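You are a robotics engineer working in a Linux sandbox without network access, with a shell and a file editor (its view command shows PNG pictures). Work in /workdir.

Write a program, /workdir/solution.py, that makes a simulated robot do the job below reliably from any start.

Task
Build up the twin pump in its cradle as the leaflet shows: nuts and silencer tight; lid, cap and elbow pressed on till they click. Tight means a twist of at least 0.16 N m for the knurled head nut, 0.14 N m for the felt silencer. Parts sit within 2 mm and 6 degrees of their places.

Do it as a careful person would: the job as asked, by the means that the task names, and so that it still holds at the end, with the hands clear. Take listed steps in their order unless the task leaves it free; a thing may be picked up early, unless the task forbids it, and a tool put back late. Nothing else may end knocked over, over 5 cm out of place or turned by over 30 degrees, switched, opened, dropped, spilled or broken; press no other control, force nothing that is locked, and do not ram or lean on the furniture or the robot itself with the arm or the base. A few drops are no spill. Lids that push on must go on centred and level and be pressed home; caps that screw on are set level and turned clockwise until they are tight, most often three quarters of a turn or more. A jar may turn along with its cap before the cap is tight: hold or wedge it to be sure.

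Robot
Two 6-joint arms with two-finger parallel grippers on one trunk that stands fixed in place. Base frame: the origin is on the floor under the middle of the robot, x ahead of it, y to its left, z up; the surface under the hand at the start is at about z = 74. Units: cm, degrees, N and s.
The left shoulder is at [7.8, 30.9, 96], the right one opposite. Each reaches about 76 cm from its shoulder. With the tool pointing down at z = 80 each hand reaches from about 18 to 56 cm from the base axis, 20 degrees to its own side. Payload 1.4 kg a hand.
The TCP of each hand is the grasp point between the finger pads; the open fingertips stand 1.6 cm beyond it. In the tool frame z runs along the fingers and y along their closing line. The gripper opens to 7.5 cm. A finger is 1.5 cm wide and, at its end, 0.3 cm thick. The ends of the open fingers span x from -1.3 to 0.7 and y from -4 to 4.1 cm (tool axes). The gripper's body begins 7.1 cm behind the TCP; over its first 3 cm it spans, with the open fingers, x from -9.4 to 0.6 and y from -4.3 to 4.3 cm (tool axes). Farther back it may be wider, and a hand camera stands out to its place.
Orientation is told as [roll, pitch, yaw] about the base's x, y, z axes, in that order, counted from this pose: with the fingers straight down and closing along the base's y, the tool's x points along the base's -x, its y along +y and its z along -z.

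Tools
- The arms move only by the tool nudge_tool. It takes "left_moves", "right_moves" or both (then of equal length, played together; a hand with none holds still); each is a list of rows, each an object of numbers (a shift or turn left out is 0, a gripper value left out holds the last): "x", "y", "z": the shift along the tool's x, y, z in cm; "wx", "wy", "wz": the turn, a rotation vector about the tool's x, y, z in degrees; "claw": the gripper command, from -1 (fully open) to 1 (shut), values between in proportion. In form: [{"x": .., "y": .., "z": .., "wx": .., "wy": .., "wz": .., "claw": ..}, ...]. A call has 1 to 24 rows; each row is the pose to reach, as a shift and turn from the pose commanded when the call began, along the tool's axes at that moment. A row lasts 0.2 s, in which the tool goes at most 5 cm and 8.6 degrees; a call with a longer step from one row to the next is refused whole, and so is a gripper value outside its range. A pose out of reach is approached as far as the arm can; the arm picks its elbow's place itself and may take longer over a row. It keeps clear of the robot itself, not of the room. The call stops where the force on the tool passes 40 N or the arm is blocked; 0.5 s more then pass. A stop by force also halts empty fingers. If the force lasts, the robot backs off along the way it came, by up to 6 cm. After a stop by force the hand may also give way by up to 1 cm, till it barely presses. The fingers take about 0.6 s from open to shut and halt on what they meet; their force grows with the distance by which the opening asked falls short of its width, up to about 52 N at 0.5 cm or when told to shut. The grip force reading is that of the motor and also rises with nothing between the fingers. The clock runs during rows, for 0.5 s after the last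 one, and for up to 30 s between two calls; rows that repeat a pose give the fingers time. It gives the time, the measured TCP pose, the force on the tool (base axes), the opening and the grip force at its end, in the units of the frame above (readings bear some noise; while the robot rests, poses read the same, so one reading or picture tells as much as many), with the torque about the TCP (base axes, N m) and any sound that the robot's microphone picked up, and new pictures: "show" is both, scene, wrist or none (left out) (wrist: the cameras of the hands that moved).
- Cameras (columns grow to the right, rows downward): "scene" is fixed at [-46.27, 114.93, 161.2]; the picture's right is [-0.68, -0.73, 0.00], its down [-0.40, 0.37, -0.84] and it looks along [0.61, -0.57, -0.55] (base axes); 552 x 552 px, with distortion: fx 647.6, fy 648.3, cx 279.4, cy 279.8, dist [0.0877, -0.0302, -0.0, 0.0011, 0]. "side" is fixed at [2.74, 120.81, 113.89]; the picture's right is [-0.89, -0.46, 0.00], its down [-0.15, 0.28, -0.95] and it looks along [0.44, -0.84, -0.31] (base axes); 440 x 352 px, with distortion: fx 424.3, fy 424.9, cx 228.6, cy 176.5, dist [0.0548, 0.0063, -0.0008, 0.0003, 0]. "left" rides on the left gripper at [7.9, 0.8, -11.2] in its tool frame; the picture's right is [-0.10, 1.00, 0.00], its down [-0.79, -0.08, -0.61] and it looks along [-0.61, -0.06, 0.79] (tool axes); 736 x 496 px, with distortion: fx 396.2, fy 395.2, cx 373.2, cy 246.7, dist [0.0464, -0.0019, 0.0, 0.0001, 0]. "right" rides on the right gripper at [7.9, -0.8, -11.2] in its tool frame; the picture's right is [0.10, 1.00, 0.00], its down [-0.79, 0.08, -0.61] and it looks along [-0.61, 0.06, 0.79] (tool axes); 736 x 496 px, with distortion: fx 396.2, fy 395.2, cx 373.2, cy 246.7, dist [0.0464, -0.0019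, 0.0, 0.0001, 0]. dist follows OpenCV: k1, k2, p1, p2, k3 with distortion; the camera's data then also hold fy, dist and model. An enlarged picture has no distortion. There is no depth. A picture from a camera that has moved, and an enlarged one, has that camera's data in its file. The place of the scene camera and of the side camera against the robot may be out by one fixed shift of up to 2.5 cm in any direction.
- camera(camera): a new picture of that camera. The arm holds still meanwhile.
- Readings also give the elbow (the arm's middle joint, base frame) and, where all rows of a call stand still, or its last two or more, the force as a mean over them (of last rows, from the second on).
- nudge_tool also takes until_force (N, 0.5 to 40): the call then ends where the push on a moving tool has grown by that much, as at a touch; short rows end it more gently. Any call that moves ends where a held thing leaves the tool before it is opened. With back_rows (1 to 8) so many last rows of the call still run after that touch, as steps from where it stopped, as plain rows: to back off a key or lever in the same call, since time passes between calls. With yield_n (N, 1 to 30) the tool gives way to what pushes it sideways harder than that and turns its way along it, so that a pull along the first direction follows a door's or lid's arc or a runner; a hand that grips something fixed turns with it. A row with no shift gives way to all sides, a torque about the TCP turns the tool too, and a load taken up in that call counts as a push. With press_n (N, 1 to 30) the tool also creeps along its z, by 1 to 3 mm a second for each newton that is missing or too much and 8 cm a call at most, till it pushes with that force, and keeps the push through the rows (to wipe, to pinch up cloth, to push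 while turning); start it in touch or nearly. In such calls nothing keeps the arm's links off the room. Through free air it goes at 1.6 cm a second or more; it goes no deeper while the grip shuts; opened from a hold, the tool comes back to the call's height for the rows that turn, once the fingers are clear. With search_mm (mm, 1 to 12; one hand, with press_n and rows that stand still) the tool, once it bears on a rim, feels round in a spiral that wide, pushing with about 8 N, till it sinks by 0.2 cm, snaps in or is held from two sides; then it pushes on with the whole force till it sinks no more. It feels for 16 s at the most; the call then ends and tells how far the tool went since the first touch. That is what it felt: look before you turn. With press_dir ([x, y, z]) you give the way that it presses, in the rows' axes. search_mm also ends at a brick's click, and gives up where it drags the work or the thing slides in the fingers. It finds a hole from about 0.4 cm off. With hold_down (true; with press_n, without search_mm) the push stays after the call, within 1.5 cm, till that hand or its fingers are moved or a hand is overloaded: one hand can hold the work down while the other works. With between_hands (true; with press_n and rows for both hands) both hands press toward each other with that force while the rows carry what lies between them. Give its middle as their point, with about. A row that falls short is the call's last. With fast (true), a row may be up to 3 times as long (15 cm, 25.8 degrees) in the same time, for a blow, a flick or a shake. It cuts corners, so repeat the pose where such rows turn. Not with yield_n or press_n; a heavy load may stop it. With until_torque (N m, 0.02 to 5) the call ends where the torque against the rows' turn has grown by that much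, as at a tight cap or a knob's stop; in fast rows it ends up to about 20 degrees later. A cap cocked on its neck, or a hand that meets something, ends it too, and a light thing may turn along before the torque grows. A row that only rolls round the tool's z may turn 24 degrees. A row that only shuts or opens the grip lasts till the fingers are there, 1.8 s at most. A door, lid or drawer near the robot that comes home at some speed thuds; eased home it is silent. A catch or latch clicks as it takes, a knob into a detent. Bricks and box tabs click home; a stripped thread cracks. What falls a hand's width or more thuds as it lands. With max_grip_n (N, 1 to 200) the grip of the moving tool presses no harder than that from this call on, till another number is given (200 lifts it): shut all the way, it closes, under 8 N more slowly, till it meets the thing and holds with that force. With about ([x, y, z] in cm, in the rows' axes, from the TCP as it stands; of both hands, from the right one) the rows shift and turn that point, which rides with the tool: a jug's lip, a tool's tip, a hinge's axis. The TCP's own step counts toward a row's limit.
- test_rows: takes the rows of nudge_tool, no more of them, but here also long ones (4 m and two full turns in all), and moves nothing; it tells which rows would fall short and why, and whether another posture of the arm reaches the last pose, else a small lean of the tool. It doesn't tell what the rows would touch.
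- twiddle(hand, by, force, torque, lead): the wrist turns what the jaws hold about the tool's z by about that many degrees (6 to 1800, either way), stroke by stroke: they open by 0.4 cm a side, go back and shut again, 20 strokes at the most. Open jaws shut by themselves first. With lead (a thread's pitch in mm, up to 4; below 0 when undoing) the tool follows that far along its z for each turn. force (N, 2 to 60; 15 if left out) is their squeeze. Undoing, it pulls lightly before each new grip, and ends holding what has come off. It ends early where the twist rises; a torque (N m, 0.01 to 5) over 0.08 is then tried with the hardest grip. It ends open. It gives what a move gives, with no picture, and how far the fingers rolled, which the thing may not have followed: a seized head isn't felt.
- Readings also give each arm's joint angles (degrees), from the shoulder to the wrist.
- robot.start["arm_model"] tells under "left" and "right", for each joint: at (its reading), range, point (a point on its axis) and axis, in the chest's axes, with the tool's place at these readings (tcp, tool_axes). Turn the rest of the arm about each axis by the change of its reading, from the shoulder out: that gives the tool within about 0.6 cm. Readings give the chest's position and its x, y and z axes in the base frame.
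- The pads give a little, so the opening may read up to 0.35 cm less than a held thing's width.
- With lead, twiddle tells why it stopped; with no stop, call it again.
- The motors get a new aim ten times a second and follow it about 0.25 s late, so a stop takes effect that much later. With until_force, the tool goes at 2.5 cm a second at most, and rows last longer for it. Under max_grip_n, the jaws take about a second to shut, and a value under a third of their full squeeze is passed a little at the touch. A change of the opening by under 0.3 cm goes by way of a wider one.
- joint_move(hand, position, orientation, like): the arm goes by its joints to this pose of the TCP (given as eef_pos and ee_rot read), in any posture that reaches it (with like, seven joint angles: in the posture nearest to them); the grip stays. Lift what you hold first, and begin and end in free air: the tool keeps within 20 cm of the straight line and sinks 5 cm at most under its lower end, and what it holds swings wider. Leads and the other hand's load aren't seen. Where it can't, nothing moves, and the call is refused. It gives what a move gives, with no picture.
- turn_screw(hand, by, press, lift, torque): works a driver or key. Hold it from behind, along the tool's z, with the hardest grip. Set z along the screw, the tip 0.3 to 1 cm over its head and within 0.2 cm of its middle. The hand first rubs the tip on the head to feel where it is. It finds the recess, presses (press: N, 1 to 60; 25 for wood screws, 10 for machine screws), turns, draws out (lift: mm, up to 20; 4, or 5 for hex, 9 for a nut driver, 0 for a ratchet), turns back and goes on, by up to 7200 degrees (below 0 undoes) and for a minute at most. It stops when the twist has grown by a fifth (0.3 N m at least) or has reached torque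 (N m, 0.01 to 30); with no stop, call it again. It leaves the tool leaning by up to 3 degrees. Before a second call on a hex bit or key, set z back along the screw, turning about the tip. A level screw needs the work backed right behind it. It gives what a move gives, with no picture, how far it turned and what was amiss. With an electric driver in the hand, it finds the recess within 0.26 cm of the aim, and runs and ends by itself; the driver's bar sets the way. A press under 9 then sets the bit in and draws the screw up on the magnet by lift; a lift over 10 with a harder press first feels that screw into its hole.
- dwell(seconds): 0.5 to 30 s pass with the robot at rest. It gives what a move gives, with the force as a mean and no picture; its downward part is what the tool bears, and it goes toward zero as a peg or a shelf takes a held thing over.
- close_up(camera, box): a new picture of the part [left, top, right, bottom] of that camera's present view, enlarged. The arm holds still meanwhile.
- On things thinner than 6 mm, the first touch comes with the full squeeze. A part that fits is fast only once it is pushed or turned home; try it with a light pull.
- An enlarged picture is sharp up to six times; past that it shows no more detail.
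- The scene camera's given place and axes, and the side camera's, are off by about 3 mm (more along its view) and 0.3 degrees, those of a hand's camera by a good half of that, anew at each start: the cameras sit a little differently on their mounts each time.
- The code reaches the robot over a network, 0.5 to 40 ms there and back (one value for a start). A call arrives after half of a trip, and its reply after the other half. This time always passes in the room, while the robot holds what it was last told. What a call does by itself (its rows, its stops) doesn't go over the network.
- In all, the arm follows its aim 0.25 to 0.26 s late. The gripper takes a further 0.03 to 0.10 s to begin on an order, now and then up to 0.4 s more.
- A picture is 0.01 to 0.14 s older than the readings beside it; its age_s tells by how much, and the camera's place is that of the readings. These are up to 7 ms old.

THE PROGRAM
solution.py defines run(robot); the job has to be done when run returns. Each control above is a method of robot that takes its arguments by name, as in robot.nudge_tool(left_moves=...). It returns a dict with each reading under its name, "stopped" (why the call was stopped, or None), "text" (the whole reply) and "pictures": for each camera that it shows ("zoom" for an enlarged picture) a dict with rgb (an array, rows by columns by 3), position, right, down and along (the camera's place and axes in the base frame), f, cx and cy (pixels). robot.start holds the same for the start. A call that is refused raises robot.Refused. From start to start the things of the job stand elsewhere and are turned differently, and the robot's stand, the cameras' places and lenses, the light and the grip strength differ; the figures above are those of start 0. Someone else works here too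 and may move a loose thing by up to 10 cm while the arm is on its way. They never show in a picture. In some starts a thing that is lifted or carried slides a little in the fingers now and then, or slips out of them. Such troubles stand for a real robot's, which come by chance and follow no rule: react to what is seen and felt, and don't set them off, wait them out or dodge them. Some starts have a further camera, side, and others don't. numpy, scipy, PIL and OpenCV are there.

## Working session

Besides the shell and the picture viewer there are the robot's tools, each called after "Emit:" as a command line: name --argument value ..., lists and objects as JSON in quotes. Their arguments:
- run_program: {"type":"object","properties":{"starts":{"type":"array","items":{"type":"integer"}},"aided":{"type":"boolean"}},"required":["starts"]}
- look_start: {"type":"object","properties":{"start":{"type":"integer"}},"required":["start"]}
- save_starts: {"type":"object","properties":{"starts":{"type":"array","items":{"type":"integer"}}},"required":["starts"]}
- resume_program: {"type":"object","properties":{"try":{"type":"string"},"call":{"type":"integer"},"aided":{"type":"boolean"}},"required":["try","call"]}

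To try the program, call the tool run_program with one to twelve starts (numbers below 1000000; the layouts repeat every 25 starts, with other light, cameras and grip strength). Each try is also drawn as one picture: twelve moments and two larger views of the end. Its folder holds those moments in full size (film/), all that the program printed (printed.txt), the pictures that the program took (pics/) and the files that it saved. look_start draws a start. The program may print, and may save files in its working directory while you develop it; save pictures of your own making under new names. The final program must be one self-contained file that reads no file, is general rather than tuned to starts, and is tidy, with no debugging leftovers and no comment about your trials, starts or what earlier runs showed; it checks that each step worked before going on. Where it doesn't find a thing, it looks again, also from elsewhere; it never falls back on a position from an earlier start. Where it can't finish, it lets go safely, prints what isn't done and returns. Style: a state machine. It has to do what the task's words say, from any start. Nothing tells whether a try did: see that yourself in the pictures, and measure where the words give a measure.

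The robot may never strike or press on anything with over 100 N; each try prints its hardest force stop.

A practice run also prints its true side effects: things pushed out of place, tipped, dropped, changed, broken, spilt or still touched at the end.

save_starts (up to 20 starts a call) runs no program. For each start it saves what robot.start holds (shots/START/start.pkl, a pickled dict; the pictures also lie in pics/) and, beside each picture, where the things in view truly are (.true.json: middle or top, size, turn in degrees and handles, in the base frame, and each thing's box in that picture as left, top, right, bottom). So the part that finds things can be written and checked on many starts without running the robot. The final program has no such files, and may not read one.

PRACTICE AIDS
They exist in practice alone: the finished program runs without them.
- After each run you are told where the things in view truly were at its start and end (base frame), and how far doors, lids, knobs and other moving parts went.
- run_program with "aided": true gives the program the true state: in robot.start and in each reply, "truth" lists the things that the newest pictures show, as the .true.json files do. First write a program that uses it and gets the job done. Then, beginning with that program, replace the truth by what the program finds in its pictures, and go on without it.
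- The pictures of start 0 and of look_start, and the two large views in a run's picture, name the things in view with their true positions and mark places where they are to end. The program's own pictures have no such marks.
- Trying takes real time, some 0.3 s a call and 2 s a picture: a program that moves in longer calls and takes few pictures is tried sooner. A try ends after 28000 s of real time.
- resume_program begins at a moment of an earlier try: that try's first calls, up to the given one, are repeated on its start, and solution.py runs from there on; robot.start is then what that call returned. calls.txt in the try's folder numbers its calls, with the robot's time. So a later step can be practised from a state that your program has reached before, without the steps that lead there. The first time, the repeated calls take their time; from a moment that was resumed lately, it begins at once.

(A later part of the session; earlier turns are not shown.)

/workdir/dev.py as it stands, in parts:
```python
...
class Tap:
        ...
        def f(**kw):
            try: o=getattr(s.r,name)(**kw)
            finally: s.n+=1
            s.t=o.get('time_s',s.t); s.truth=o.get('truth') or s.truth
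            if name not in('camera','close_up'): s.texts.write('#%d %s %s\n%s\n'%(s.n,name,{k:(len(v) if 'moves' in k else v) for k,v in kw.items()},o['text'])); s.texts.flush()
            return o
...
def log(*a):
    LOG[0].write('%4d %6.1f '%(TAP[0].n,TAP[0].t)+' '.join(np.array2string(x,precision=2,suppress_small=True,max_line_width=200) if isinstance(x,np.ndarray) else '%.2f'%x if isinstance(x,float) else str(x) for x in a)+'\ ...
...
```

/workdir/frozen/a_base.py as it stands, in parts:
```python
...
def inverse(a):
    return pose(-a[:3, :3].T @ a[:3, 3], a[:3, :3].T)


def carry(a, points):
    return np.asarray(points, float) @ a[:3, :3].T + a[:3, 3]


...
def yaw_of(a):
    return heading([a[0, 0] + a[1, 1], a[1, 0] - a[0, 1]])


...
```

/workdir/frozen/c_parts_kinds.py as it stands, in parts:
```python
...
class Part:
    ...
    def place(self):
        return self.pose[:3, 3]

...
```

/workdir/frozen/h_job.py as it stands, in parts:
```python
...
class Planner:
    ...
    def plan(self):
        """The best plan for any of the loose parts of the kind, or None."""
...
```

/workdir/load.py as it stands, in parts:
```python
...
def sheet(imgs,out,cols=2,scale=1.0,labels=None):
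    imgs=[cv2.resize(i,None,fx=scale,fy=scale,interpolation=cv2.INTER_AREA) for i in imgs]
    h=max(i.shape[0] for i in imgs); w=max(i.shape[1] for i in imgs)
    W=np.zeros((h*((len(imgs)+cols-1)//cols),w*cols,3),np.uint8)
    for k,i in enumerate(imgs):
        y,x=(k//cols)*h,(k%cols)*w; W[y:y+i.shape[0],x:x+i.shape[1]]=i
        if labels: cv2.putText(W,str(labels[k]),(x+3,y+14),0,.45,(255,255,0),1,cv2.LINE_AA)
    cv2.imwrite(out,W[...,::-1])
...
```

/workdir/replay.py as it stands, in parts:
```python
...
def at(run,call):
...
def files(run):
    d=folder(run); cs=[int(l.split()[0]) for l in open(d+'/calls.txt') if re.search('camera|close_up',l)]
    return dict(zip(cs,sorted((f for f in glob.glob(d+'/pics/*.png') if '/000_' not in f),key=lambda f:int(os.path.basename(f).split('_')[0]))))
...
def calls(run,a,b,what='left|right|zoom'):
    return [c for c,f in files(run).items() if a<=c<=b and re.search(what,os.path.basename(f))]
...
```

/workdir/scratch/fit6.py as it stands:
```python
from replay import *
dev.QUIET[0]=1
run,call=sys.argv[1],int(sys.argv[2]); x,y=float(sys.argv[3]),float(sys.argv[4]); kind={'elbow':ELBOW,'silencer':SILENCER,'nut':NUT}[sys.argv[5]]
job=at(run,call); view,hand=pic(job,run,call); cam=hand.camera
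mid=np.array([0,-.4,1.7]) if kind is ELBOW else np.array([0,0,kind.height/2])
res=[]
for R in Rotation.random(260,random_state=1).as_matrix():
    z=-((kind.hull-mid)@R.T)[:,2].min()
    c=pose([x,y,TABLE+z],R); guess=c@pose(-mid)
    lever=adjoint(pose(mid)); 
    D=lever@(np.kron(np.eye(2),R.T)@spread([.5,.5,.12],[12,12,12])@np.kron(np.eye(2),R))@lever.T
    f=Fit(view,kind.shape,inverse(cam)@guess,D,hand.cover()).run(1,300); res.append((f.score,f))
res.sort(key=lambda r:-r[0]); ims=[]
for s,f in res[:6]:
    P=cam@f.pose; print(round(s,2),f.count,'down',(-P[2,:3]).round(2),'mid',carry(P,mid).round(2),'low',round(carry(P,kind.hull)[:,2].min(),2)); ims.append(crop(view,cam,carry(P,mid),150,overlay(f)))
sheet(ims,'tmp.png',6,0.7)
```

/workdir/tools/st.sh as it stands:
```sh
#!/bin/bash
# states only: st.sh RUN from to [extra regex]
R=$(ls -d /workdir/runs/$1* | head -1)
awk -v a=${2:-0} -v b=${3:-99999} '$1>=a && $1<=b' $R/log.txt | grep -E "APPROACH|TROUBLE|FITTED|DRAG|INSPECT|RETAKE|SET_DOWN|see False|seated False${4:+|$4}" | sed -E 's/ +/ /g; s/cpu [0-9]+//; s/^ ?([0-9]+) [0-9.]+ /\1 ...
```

View /workdir/tmp.png

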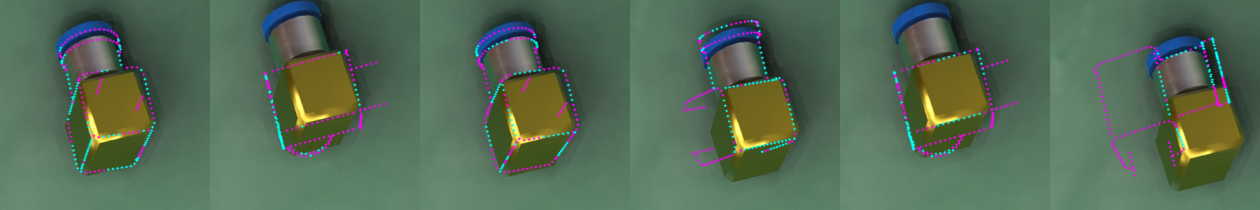

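```bash
cd /workdir && sed -i 's/^for R in Rotation.random(260,random_state=1).as_matrix():/Rs=[turn([0,0,yw])@Rotation.align_vectors([[0,0,-1]],[[s,-.6,-.77]])[0].as_matrix() for s in(-.4,-.2,0,.2,.4) for yw in range(0,360,20)]\nfor R in Rs:/; s/spread(\[.5,.5,.12\],\[12,12,12\])/spread([.7,.7,.12],[6,6,12])/; s/run(1,300)/run(2,600)/' scratch/fit6.py && ./py scratch/fit6.py 029_start145 1446 39.9 3.9 elbow
```

```text
0.84 186 down [-0.29 -0.62 -0.73] mid [40.48  3.96 75.37] low 73.96
0.83 186 down [-0.29 -0.62 -0.73] mid [40.49  3.97 75.41] low 73.99
0.83 186 down [-0.29 -0.62 -0.73] mid [40.49  3.97 75.39] low 73.98
0.83 187 down [-0.29 -0.62 -0.73] mid [40.49  3.97 75.39] low 73.97
0.83 186 down [-0.29 -0.62 -0.73] mid [40.49  3.97 75.39] low 73.98
0.61 185 down [-0.24 -0.63 -0.74] mid [40.53  3.97 75.45] low 74.03
```

View /workdir/tmp.png

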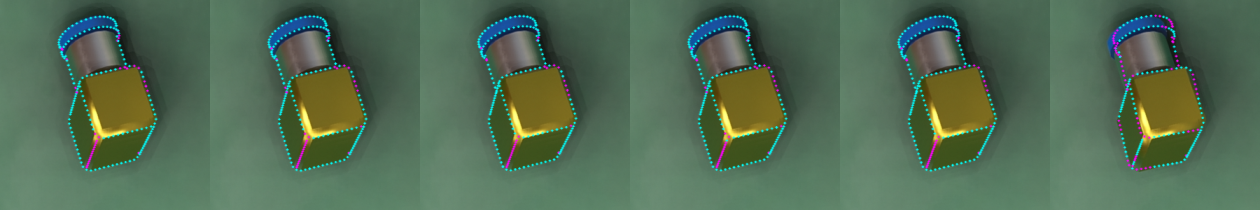

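```bash
cd /workdir
W=130 tools/st.sh 028_start101 1400 1700 "STAGE" | tail -12; W=130 tools/st.sh 028_start124 1300 2100 | grep -E "AP|TROU" | tail -8; sed -n '/def nut_shape/,/^def /p' src/c_parts.py
```

```text
1441 FITTED nut [-3.45 -5.97 17.37 0.52 0.19 59.99]
1454 AP left elbow at [28.5 59.8] tilt 0 cost 1.1 -> seat 
1491 FITTED elbow [0.02 -7.22 16.77 -0.3 -0.19 1.49]
1551 TROUBLE choose
1609 TROUBLE choose
1670 TROUBLE choose
1904 AP left nut at [40. 50.1] tilt 10 cost 6.2 -> seat 
1915 AP left nut at [40.2 50.2] tilt 40 cost 6.2 -> seat 
1997 AP left nut at [40.1 50.1] tilt 20 cost 6.3 -> seat 
2003 AP left nut at [39.8 50.2] tilt 30 cost 7.0 -> seat 
2009 AP left nut at [40.2 50.3] tilt 0 cost 7.4 -> seat 
2019 AP left nut at [40.1 50.2] tilt 10 cost 7.7 -> seat 
2033 AP left nut at [40. 50.1] tilt 40 cost 7.7 -> seat 
2046 TROUBLE choose
def nut_shape():
    shape = Shape(0.12).column(1.04, 0.42, 1.4).ring(1.04, 0.42).ring(1.02, 1.4).ring(0.322, 1.4)
    return shape.prism(circle(0.75, corners=10), 0, 0.42)


def elbow_shape():
```

```bash
cd /workdir && grep -E "STAGE silencer|APPROACH silencer" runs/028_start101/log.txt | head -3 | cut -c1-140; grep -n "silencer" runs/028_start101/log.txt | head -5 | cut -c1-140; ./py - <<'E'
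from replay import *
for R,c in (('028_start101',1460),('028_start101',100)):
    job=at(R,c); print([(p.kind.name,p.place.round(1).tolist()) for p in job.bench.loose if p.kind in (SILENCER,PIPE)])
print(calls('028_start124',1990,2046))
E
```

```text
1433:1491 2053.2 CHOOSE silencer  cpu 175
1485:1551 2198.4 RECOVER silencer  cpu 198
1490:1555 2203.4 CHOOSE silencer  cpu 198
1540:1609 2327.5 RECOVER silencer  cpu 220
1545:1613 2332.7 CHOOSE silencer  cpu 220
[('pipe', [29.1, 30.0, 74.3])]
[('pipe', [29.1, 30.0, 74.3])]
[1991, 1993, 1995, 1997, 2000, 2003, 2006, 2009, 2012, 2015, 2017, 2019, 2022, 2025, 2027, 2029, 2031, 2033, 2036, 2039, 2042, 2044, 2046]
```

```bash
cd /workdir && ./py - <<'E'
from replay import *
R='028_start101'; cs=calls(R,1492,1552,'left|right'); f=files(R)
sheet([np.array(Image.open(f[c]).convert('RGB')) for c in cs[:20]],'tmp.png',5,0.36,cs[:20])
E
```

```text
(no output)
```

View /workdir/tmp.png

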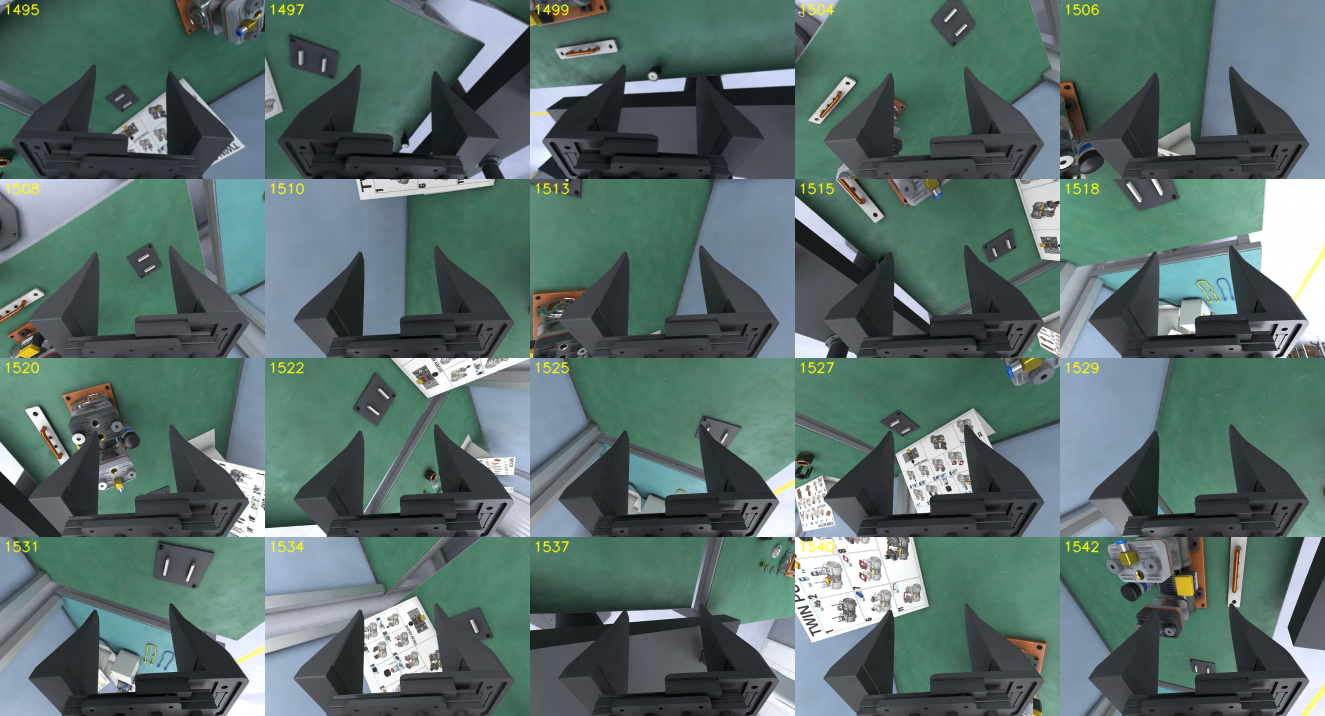

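```bash
cd /workdir && for s in 129 140 148 132; do echo == $s; awk '/APPROACH lid/{f=1} /FITTED lid/{print; exit} f' runs/029_start$s/log.txt | grep -E "APPROACH|bear|TROUBLE|FITTED|hold|INSERT" | sed -E 's/ +/ /g; s/cpu.*//; s/\[ /[/g' | awk '/bear \[-0. -0. -(5|7|9|11|15)\./{next} {print}' | cut -d' ' -f2,4- | cut -c1-110 | awk '/INSERT/{f=1} f' | head -${N:-22}; done
```

```text
== 129
194 INSERT lid 
197 hold [0.16 0. 0.32 0.08 -0.82 -0.23]
209 bear [-0. -0. -13.] [-4.54 -0.06 9.96 0.3 0.24 -0.3 ] [-1.6 0.5 11.7] 0
211 bear [-0. -0. -17.] [-4.49 0.05 9.9 0.29 0.24 -0.23] [-2.1 1.6 15.1] 0
212 bear [-0. -0. -19.] [-4.48 0.11 9.87 0.29 0.34 -0.11] [-1. 0.7 17.2] 0
213 bear [0. 0. 0.] [-4.5 0.12 10.16 0.01 0.23 0. ] [4.6 -2.6 1.8] 0
220 hold [0.15 0.01 0.33 0.08 -0.76 -0.16]
233 bear [-0. -0. -13.] [-4.5 0.05 9.97 -0.07 -0.42 0.25] [-1.7 0.5 12.2] 0
235 bear [-0. -0. -17.] [-4.49 0.1 9.9 0.03 -0.42 0.29] [-1.7 -0.3 15.3] 0
236 bear [-0. -0. -19.] [-4.53 -0.05 9.88 0.13 -0.42 0.08] [2.1 -0.4 17.8] 0
237 bear [0. 0. 0.] [-4.58 -0.06 10.12 0.08 -0.34 0.14] [-5.2 0.9 1.9] 0
242 hold [0.16 0.01 0.32 0.08 -0.88 -0.15]
253 bear [-0. -0. -13.] [-4.56 -0.06 9.98 0.4 0.85 -0.19] [-2.9 1.7 10.6] 0
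255 bear [-0. -0. -17.] [-4.5 0.04 9.92 0.39 0.85 -0.01] [-7.1 2.3 15.7] 0
256 bear [-0. -0. -19.] [-4.5 -0.03 9.91 0.4 0.85 -0.07] [-0.2 -0.5 17.4] 0
257 bear [0. 0. 0.] [-4.61 -0.09 10.2 0.35 0.93 -0.2 ] [-7.6 2.6 0.2] 0
261 hold [0.16 0. 0.33 0.08 -1.08 -0.13]
275 bear [-0. -0. -13.] [-4.54 0.03 9.98 0.19 0.69 0.04] [-0.5 0.3 12.4] 0
277 bear [-0. -0. -17.] [-4.53 -0.03 9.88 0.3 0.69 -0.03] [-3.2 0.9 15.7] 0
278 bear [-0. -0. -19.] [-4.52 -0.02 9.85 0.3 0.69 -0.02] [-0.6 0.9 17.9] 0
279 bear [0. 0. 0.] [-4.62 -0.06 10.16 0.25 0.77 -0.03] [-3.6 0.4 0.4] 0
280 TROUBLE insert
== 140
152 INSERT lid 
157 hold [-0.02 -0. 0. -0.22 -1.04 -0.12]
172 bear [-0. -0. -13.] [-4.45 0.09 9.99 0.04 -0.05 0.21] [-2.4 1.1 10.5] 0
174 bear [-0. -0. -17.] [-4.45 0.04 9.93 0.04 -0.15 0.15] [-0.5 0.5 16.6] 0
175 bear [-0. -0. -19.] [-4.46 -0.01 9.91 0.04 -0.15 0.02] [2.4 0.1 18.8] 0
176 bear [0. 0. 0.] [-4.59 -0.09 10.15 -0.13 -0.07 -0.08] [0.8 -0.2 -0.5] 0
188 hold [-0.02 -0. 0. -0.14 -1.07 -0.04]
200 bear [-0. -0. -13.] [-4.45 -0.03 9.94 0.03 -0.09 -0.09] [-1.3 0.2 12.6] 0
202 bear [-0. -0. -17.] [-4.47 -0.03 9.9 0.03 -0.09 -0.14] [0.5 1. 17.1] 0
203 bear [-0. -0. -19.] [-4.49 -0.03 9.89 0.13 0.02 -0.15] [-1.7 1.2 18.7] 0
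204 bear [0. 0. 0.] [-4.52 0.02 10.16 -0.18 0.1 0.04] [-1.8 -0.5 -1. ] 0
209 hold [-0.02 -0. 0. -0.18 -1.21 -0.09]
220 bear [-0. -0. -13.] [-4.45 0.05 10.02 0.22 0.72 0.12] [4.9 -0.9 13.3] 0
222 bear [-0. -0. -17.] [-4.49 0.01 9.94 0.22 0.71 0.1 ] [2.3 -0.5 16.1] 0
223 bear [-0. -0. -19.] [-4.44 0.08 9.9 0.21 0.71 0.24] [2.2 -0.5 19.8] 0
224 bear [0. 0. 0.] [-4.61 -0.12 10.14 0.16 0.9 -0.11] [-1. 2. 0.6] 0
233 hold [-0.02 0. 0. -0.16 -1.42 -0.13]
246 bear [-0. -0. -13.] [-4.49 0.01 9.95 0.06 0.01 -0.01] [-0.3 -0.1 12.9] 0
248 bear [-0. -0. -17.] [-4.46 -0. 9.92 0.06 0.01 -0.01] [-2.7 0.6 15.4] 0
249 bear [-0. -0. -19.] [-4.45 0.01 9.9 0.06 0.01 0. ] [0.7 -0.7 18.8] 0
250 bear [0. 0. 0.] [-4.55 0.04 10.15 -0.11 0.08 0.15] [-0.3 -0.1 0.2] 0
251 TROUBLE insert
== 148
201 INSERT lid 
209 hold [0.12 -0. 0.26 -0.2 -0.39 -0.03]
226 bear [-0. -0. -13.] [-4.45 0.06 9.87 0.09 0.29 0.2 ] [-5.2 0.4 10. ] 0
228 bear [-0. -0. -17.] [-4.45 0.07 9.79 0.09 0.29 0.15] [0.1 0.3 15.3] 0
229 bear [-0. -0. -19.] [-4.44 0.11 9.74 0.08 0.29 0.17] [-0.7 -0.8 20.1] 0
230 bear [0. 0. 0.] [-4.45 -0.02 10.06 -0.18 0.19 0.11] [6.5 -2.6 2.3] 0
236 hold [0.12 -0. 0.26 -0.29 -0.81 -0.03]
251 bear [-0. -0. -13.] [-4.52 -0.02 9.92 0.22 0.2 -0.1 ] [1.6 0. 12.3] 0
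253 bear [-0. -0. -17.] [-4.49 -0.04 9.79 0.21 0.2 -0.22] [-2.9 0.9 15.3] 0
254 bear [-0. -0. -19.] [-4.42 0.15 9.78 0.2 0.2 0.12] [-1. -0.4 18.3] 0
255 bear [0. 0. 0.] [-4.43 0.02 10.06 -0.07 0.11 0.01] [2.5 -0.6 1.8] 0
261 hold [0.12 -0.01 0.25 -0.33 -0.9 0.01]
272 bear [-0. -0. -13.] [-4.43 0.05 9.92 0.33 0.64 0.16] [-2.8 0.6 10.6] 0
274 bear [-0. -0. -17.] [-4.47 -0.05 9.82 0.34 0.64 0.07] [3.8 1.2 16.5] 0
275 bear [-0. -0. -19.] [-4.48 -0.05 9.78 0.34 0.64 0.06] [-0.6 0.3 16.8] 0
276 bear [0. 0. 0.] [-4.44 -0.06 10.12 0.06 0.55 0.09] [10. -1.5 1.8] 0
283 hold [0.12 -0. 0.25 -0.27 -0.96 -0.02]
295 bear [-0. -0. -13.] [-4.45 0.13 9.94 0.17 0.5 -0.22] [-1.6 -0.3 12.3] 0
297 bear [-0. -0. -17.] [-4.46 0.03 9.84 0.07 0.4 -0.44] [-1.1 0.3 14.8] 0
298 bear [-0. -0. -19.] [-4.42 0.12 9.83 0.07 0.4 -0.26] [3.7 -1. 19.3] 0
299 bear [0. 0. 0.] [-4.56 -0.08 10.12 0.03 0.5 -0.51] [-6.9 1.9 -1.4] 0
300 TROUBLE insert
== 132
131 INSERT lid 
140 hold [0.14 -0.01 0.24 -0.25 -0.36 -0.04]
153 bear [-0. -0. -13.] [-4.58 0.11 10. 0.25 1.23 0.3 ] [-1.8 1. 10.4] 1
154 bear [0. 0. 0.] [-4.47 -0. 10.13 0.31 0.86 0.23] [-0.5 1.1 -1.8] 1
158 FITTED lid [-4.51 0.01 10.13 0.25 -0.6 0.41]
```

```bash
cd /workdir && cat > scratch/lid2.py <<'E'
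from replay import *
for d in sorted(glob.glob('runs/02[89]_*')):
    R=os.path.basename(d); L=open(d+'/log.txt').read().split('\n'); on=False; out=[]
    for i,l in enumerate(L):
        if 'INSERT lid' in l:
            c=int(l.split()[0]); job=at(R,c); h=job.fitter; on=True
            tips=carry(inverse(h.hold),np.array([(x,y*h.width/2,z) for x,z in ((0.6,1.5),(-0.8,1.35)) for y in(-1,1)]))
            out.append('| w%.1f t%d yaw%d low %.2f:'%(h.grasp.width,h.grasp.tilt,round(yaw_of(job.plan.target)),tips[:,2].min()))
        if on and 'bear [0. 0. 0.]' in l and 'bear [-0' in L[i-1]:
            f=re.findall(r'\[([^\]]*)\]',L[i-1]); g=re.findall(r'\[([^\]]*)\]',l)
            if len(g[1].split())>3: out.append('%s%s@%s'%('C' if l.split()[-1]!='0' else '-',f[0].split()[2],g[1].split()[2]))
        if 'FITTED lid' in l: out.append('z='+re.findall(r'\[([^\]]*)\]',l)[0].split()[2]); break
    print(R[2:3]+R[9:],' '.join(out))
E
./py scratch/lid2.py; sed -n '/def lid_shape/,/^def /p' src/c_parts.py; grep -n "4.5" src/c_parts.py
```

```text
8100 | w4.0 t0 yaw0 low 0.08: | w4.0 t0 yaw0 low 0.04: z=10.12
8101 | w3.4 t20 yaw0 low 0.33: z=10.15
8103 | w4.0 t20 yaw0 low 0.12: z=10.12
8105 | w4.0 t0 yaw0 low 0.08: z=10.12
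8106 | w4.0 t0 yaw0 low 0.07: | w4.0 t0 yaw0 low -0.00: --2.@-0.1 | w4.0 t10 yaw0 low 0.09: z=10.1
8109 | w4.0 t20 yaw0 low 0.06: z=10.12
8113 | w4.0 t0 yaw0 low 0.07: z=10.17
8114 | w4.0 t10 yaw0 low -0.01: | w4.0 t10 yaw0 low -0.05: z=10.23
8118 | w4.0 t0 yaw0 low 0.53: z=10.14
8119 | w4.0 t0 yaw0 low -0.03: z=10.13
8122 | w4.0 t0 yaw0 low 0.01: | w4.0 t0 yaw0 low -0.00: --2.@-0.31 | w4.0 t10 yaw0 low 0.01: z=10.1
8124 | w4.0 t0 yaw0 low 0.12: z=10.14
9127 | w4.0 t0 yaw0 low 0.37: z=10.12
9129 | w4.0 t0 yaw0 low 0.01: | w4.0 t0 yaw0 low 0.02: --2.@-0.25 | w4.0 t10 yaw0 low 0.20: z=10.11
9132 | w4.0 t20 yaw0 low 0.09: z=10.13
9133 | w3.4 t20 yaw180 low 0.27: z=10.18
9135 | w4.0 t20 yaw0 low 0.39: z=10.13
9136 | w4.0 t20 yaw0 low 0.25: z=10.1
9137 | w4.0 t0 yaw0 low 0.03: z=10.14
9140 | w4.0 t0 yaw0 low 0.34: | w4.0 t0 yaw0 low 0.35: --2.@-0.13 | w4.0 t10 yaw0 low 0.34: z=10.13
9141 | w4.0 t0 yaw0 low 0.31: z=10.14
9145 | w4.0 t0 yaw0 low 0.16: z=10.16
9146 | w4.0 t0 yaw0 low 0.42: z=10.14
9148 | w4.0 t0 yaw0 low 0.08: | w4.0 t0 yaw0 low 0.10: z=10.13
def lid_shape():
    top = outline(3.4, 4.0, 0.15)
    return Shape(0.2, 7.0).prism(top, 0, 1.08).loop(top, 1.08).loop(outline(3.4, 4.0, 0.4), 0)


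def cap_shape():
80:    shape.prism(outline(3.4, 4.0, 0, (-4.5, 0)), 7.0, 9.5).prism(outline(2.87, 3.43, 0, (-4.5, 0)), 9.0, 10.09)
81:    shape.loop(outline(2.87, 3.43, 0, (-4.5, 0)), 10.09).loop(outline(1.034, 2.416, 0, (-4.5, 0)), 10.37)
83:        shape.ring(0.223, 10.51, (-4.5, y))
158:    shape = Shape(0.2).post(0.465, (0, -3.4, 3.55), (0, 3.4, 3.55))
159:    shape.solid([(x, y, z) for x, z in circle(0.465, (0, 3.55), 12) for y in (-4.4, 4.4)])
161:        shape.column(0.465, 0, 2.55, (0, 4.4 * sign)).ring(0.465, 0, (0, 4.4 * sign))
164:            shape.post(0.465, start, end)
```

```bash
cd /workdir && cat > scratch/lid3.py <<'E'
import glob,os,re
for d in sorted(glob.glob('runs/029_*'))+['runs/028_start106','runs/028_start122','runs/028_start100']:
    R=os.path.basename(d); L=open(d+'/log.txt').read().split('\n'); on=False; out=[]; cur=[]
    for i,l in enumerate(L):
        if 'INSERT lid' in l: on=True
        if 'SET_DOWN' in l: on=False
        if on and ' bear ' in l:
            f=re.findall(r'\[([^\]]*)\]',l); F=float(f[0].split()[2]); p=[float(x) for x in f[1].split()]
            if len(p)==6:
                cur.append('%d:%.2f%s'%(-F,p[2],'C' if l.split()[-1]!='0' else ''))
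                if F==0: out.append(' '.join(cur)+' (%.2f %.2f | %.1f %.1f %.1f)'%(p[0]+4.5,p[1],*p[3:])); cur=[]
        if 'FITTED lid' in l: break
    for o in (out[:1]+out[-2:] if len(out)>2 else out): print(R[9:],o)
E
./py scratch/lid3.py
```

```text
127 5:10.19 7:10.17 9:10.15 11:10.12 13:10.01C 0:10.12C (0.03 0.04 | -0.6 -0.3 0.5)
129 5:10.17 7:10.14 9:10.08 11:10.05 13:9.96 15:9.92 17:9.90 19:9.87 0:10.16 (0.00 0.12 | 0.0 0.2 0.0)
129 0:11.39 (-0.10 0.09 | 0.2 0.8 -0.3)
129 5:10.20 7:10.14 9:10.10 11:10.06 13:9.97C 0:10.13C (0.03 0.02 | 0.3 -0.1 -0.1)
132 5:10.18 7:10.16 9:10.13 11:10.05 13:10.00C 0:10.13C (0.03 -0.00 | 0.3 0.9 0.2)
133 5:10.27 7:10.25 9:10.20 11:10.19 13:10.10C 0:10.12C (-0.08 0.08 | -0.3 0.8 180.0)
135 5:10.21 7:10.18 9:10.15 11:10.07C 0:10.16C (0.01 -0.05 | 0.2 -0.6 -0.3)
136 5:10.20 7:10.15 9:10.11 11:10.00C 0:10.07C (0.02 0.06 | 0.0 0.1 0.2)
137 5:10.16 7:10.15 9:10.12 11:10.10 13:9.98C 0:10.10C (0.01 0.06 | -0.1 -0.3 0.2)
140 5:10.16 7:10.13 9:10.11 11:10.08 13:9.99 15:9.96 17:9.93 19:9.91 0:10.15 (-0.09 -0.09 | -0.1 -0.1 -0.1)
140 5:10.19 7:10.17 9:10.14 11:10.11 13:9.99 15:9.95 17:9.93 19:9.91 0:10.16 (0.06 0.06 | -0.3 -0.8 0.0)
140 5:10.21 7:10.18 9:10.08 11:10.05 13:10.00C 0:10.13C (0.03 0.04 | 0.1 1.2 -0.0)
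141 5:10.18 7:10.14 9:10.11 11:10.07 13:9.97C 0:10.12C (-0.06 0.05 | -0.2 0.1 0.5)
145 5:10.12 7:10.09 9:10.04 11:9.94 13:9.92C 0:10.12C (0.06 0.05 | -0.3 1.0 0.1)
146 5:10.21 7:10.16 9:10.14 11:10.04C 0:10.11C (-0.06 -0.10 | 0.2 -0.6 -0.1)
148 5:10.12 7:10.09 9:10.01 11:9.98 13:9.87 15:9.85 17:9.79 19:9.74 0:10.06 (0.05 -0.02 | -0.2 0.2 0.1)
148 0:11.41 (-0.12 -0.00 | 0.0 1.1 -0.5)
148 5:10.12 7:10.08 9:10.03 11:9.97 13:9.88C 0:10.05C (0.04 0.09 | -0.5 -0.3 0.1)
106 5:10.16 7:10.13 9:10.10 11:10.06 13:10.05 15:10.00 17:9.96 19:9.93 0:10.27 (0.00 -0.05 | 0.1 0.8 -0.2)
106 0:11.43 (0.00 0.04 | 0.3 0.5 -0.1)
106 5:10.12 7:10.09 9:10.08 11:10.04 13:9.97C 0:10.09C (0.07 -0.09 | -0.4 0.8 -0.1)
122 5:10.21 7:10.19 9:10.16 11:10.14 13:10.09 15:10.04 17:10.02 19:10.00 0:10.20 (-0.03 0.05 | -0.1 0.2 -0.2)
122 5:10.21 7:10.16 9:10.12 11:10.11 13:10.00 15:9.99 17:9.95 19:9.92 0:10.14 (-0.03 -0.06 | -0.2 -0.2 -0.1)
122 5:10.17 7:10.15 9:10.10 11:10.05 13:9.99C 0:10.09C (0.02 -0.01 | 0.1 0.7 -0.3)
100 5:10.21 7:10.19 9:10.18 11:10.17 13:10.12 15:10.11 17:10.11 19:10.11 0:10.13 (0.05 0.08 | -0.1 0.3 0.2)
100 5:10.25 7:10.25 9:10.24 11:10.17 13:10.17 15:10.15 17:10.14 19:10.13 0:10.24 (-0.01 0.09 | -0.0 0.6 0.1)
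100 5:10.25 7:10.22 9:10.22 11:10.19 13:10.15C 0:10.18C (-0.04 -0.12 | 0.0 0.9 -0.2)
```

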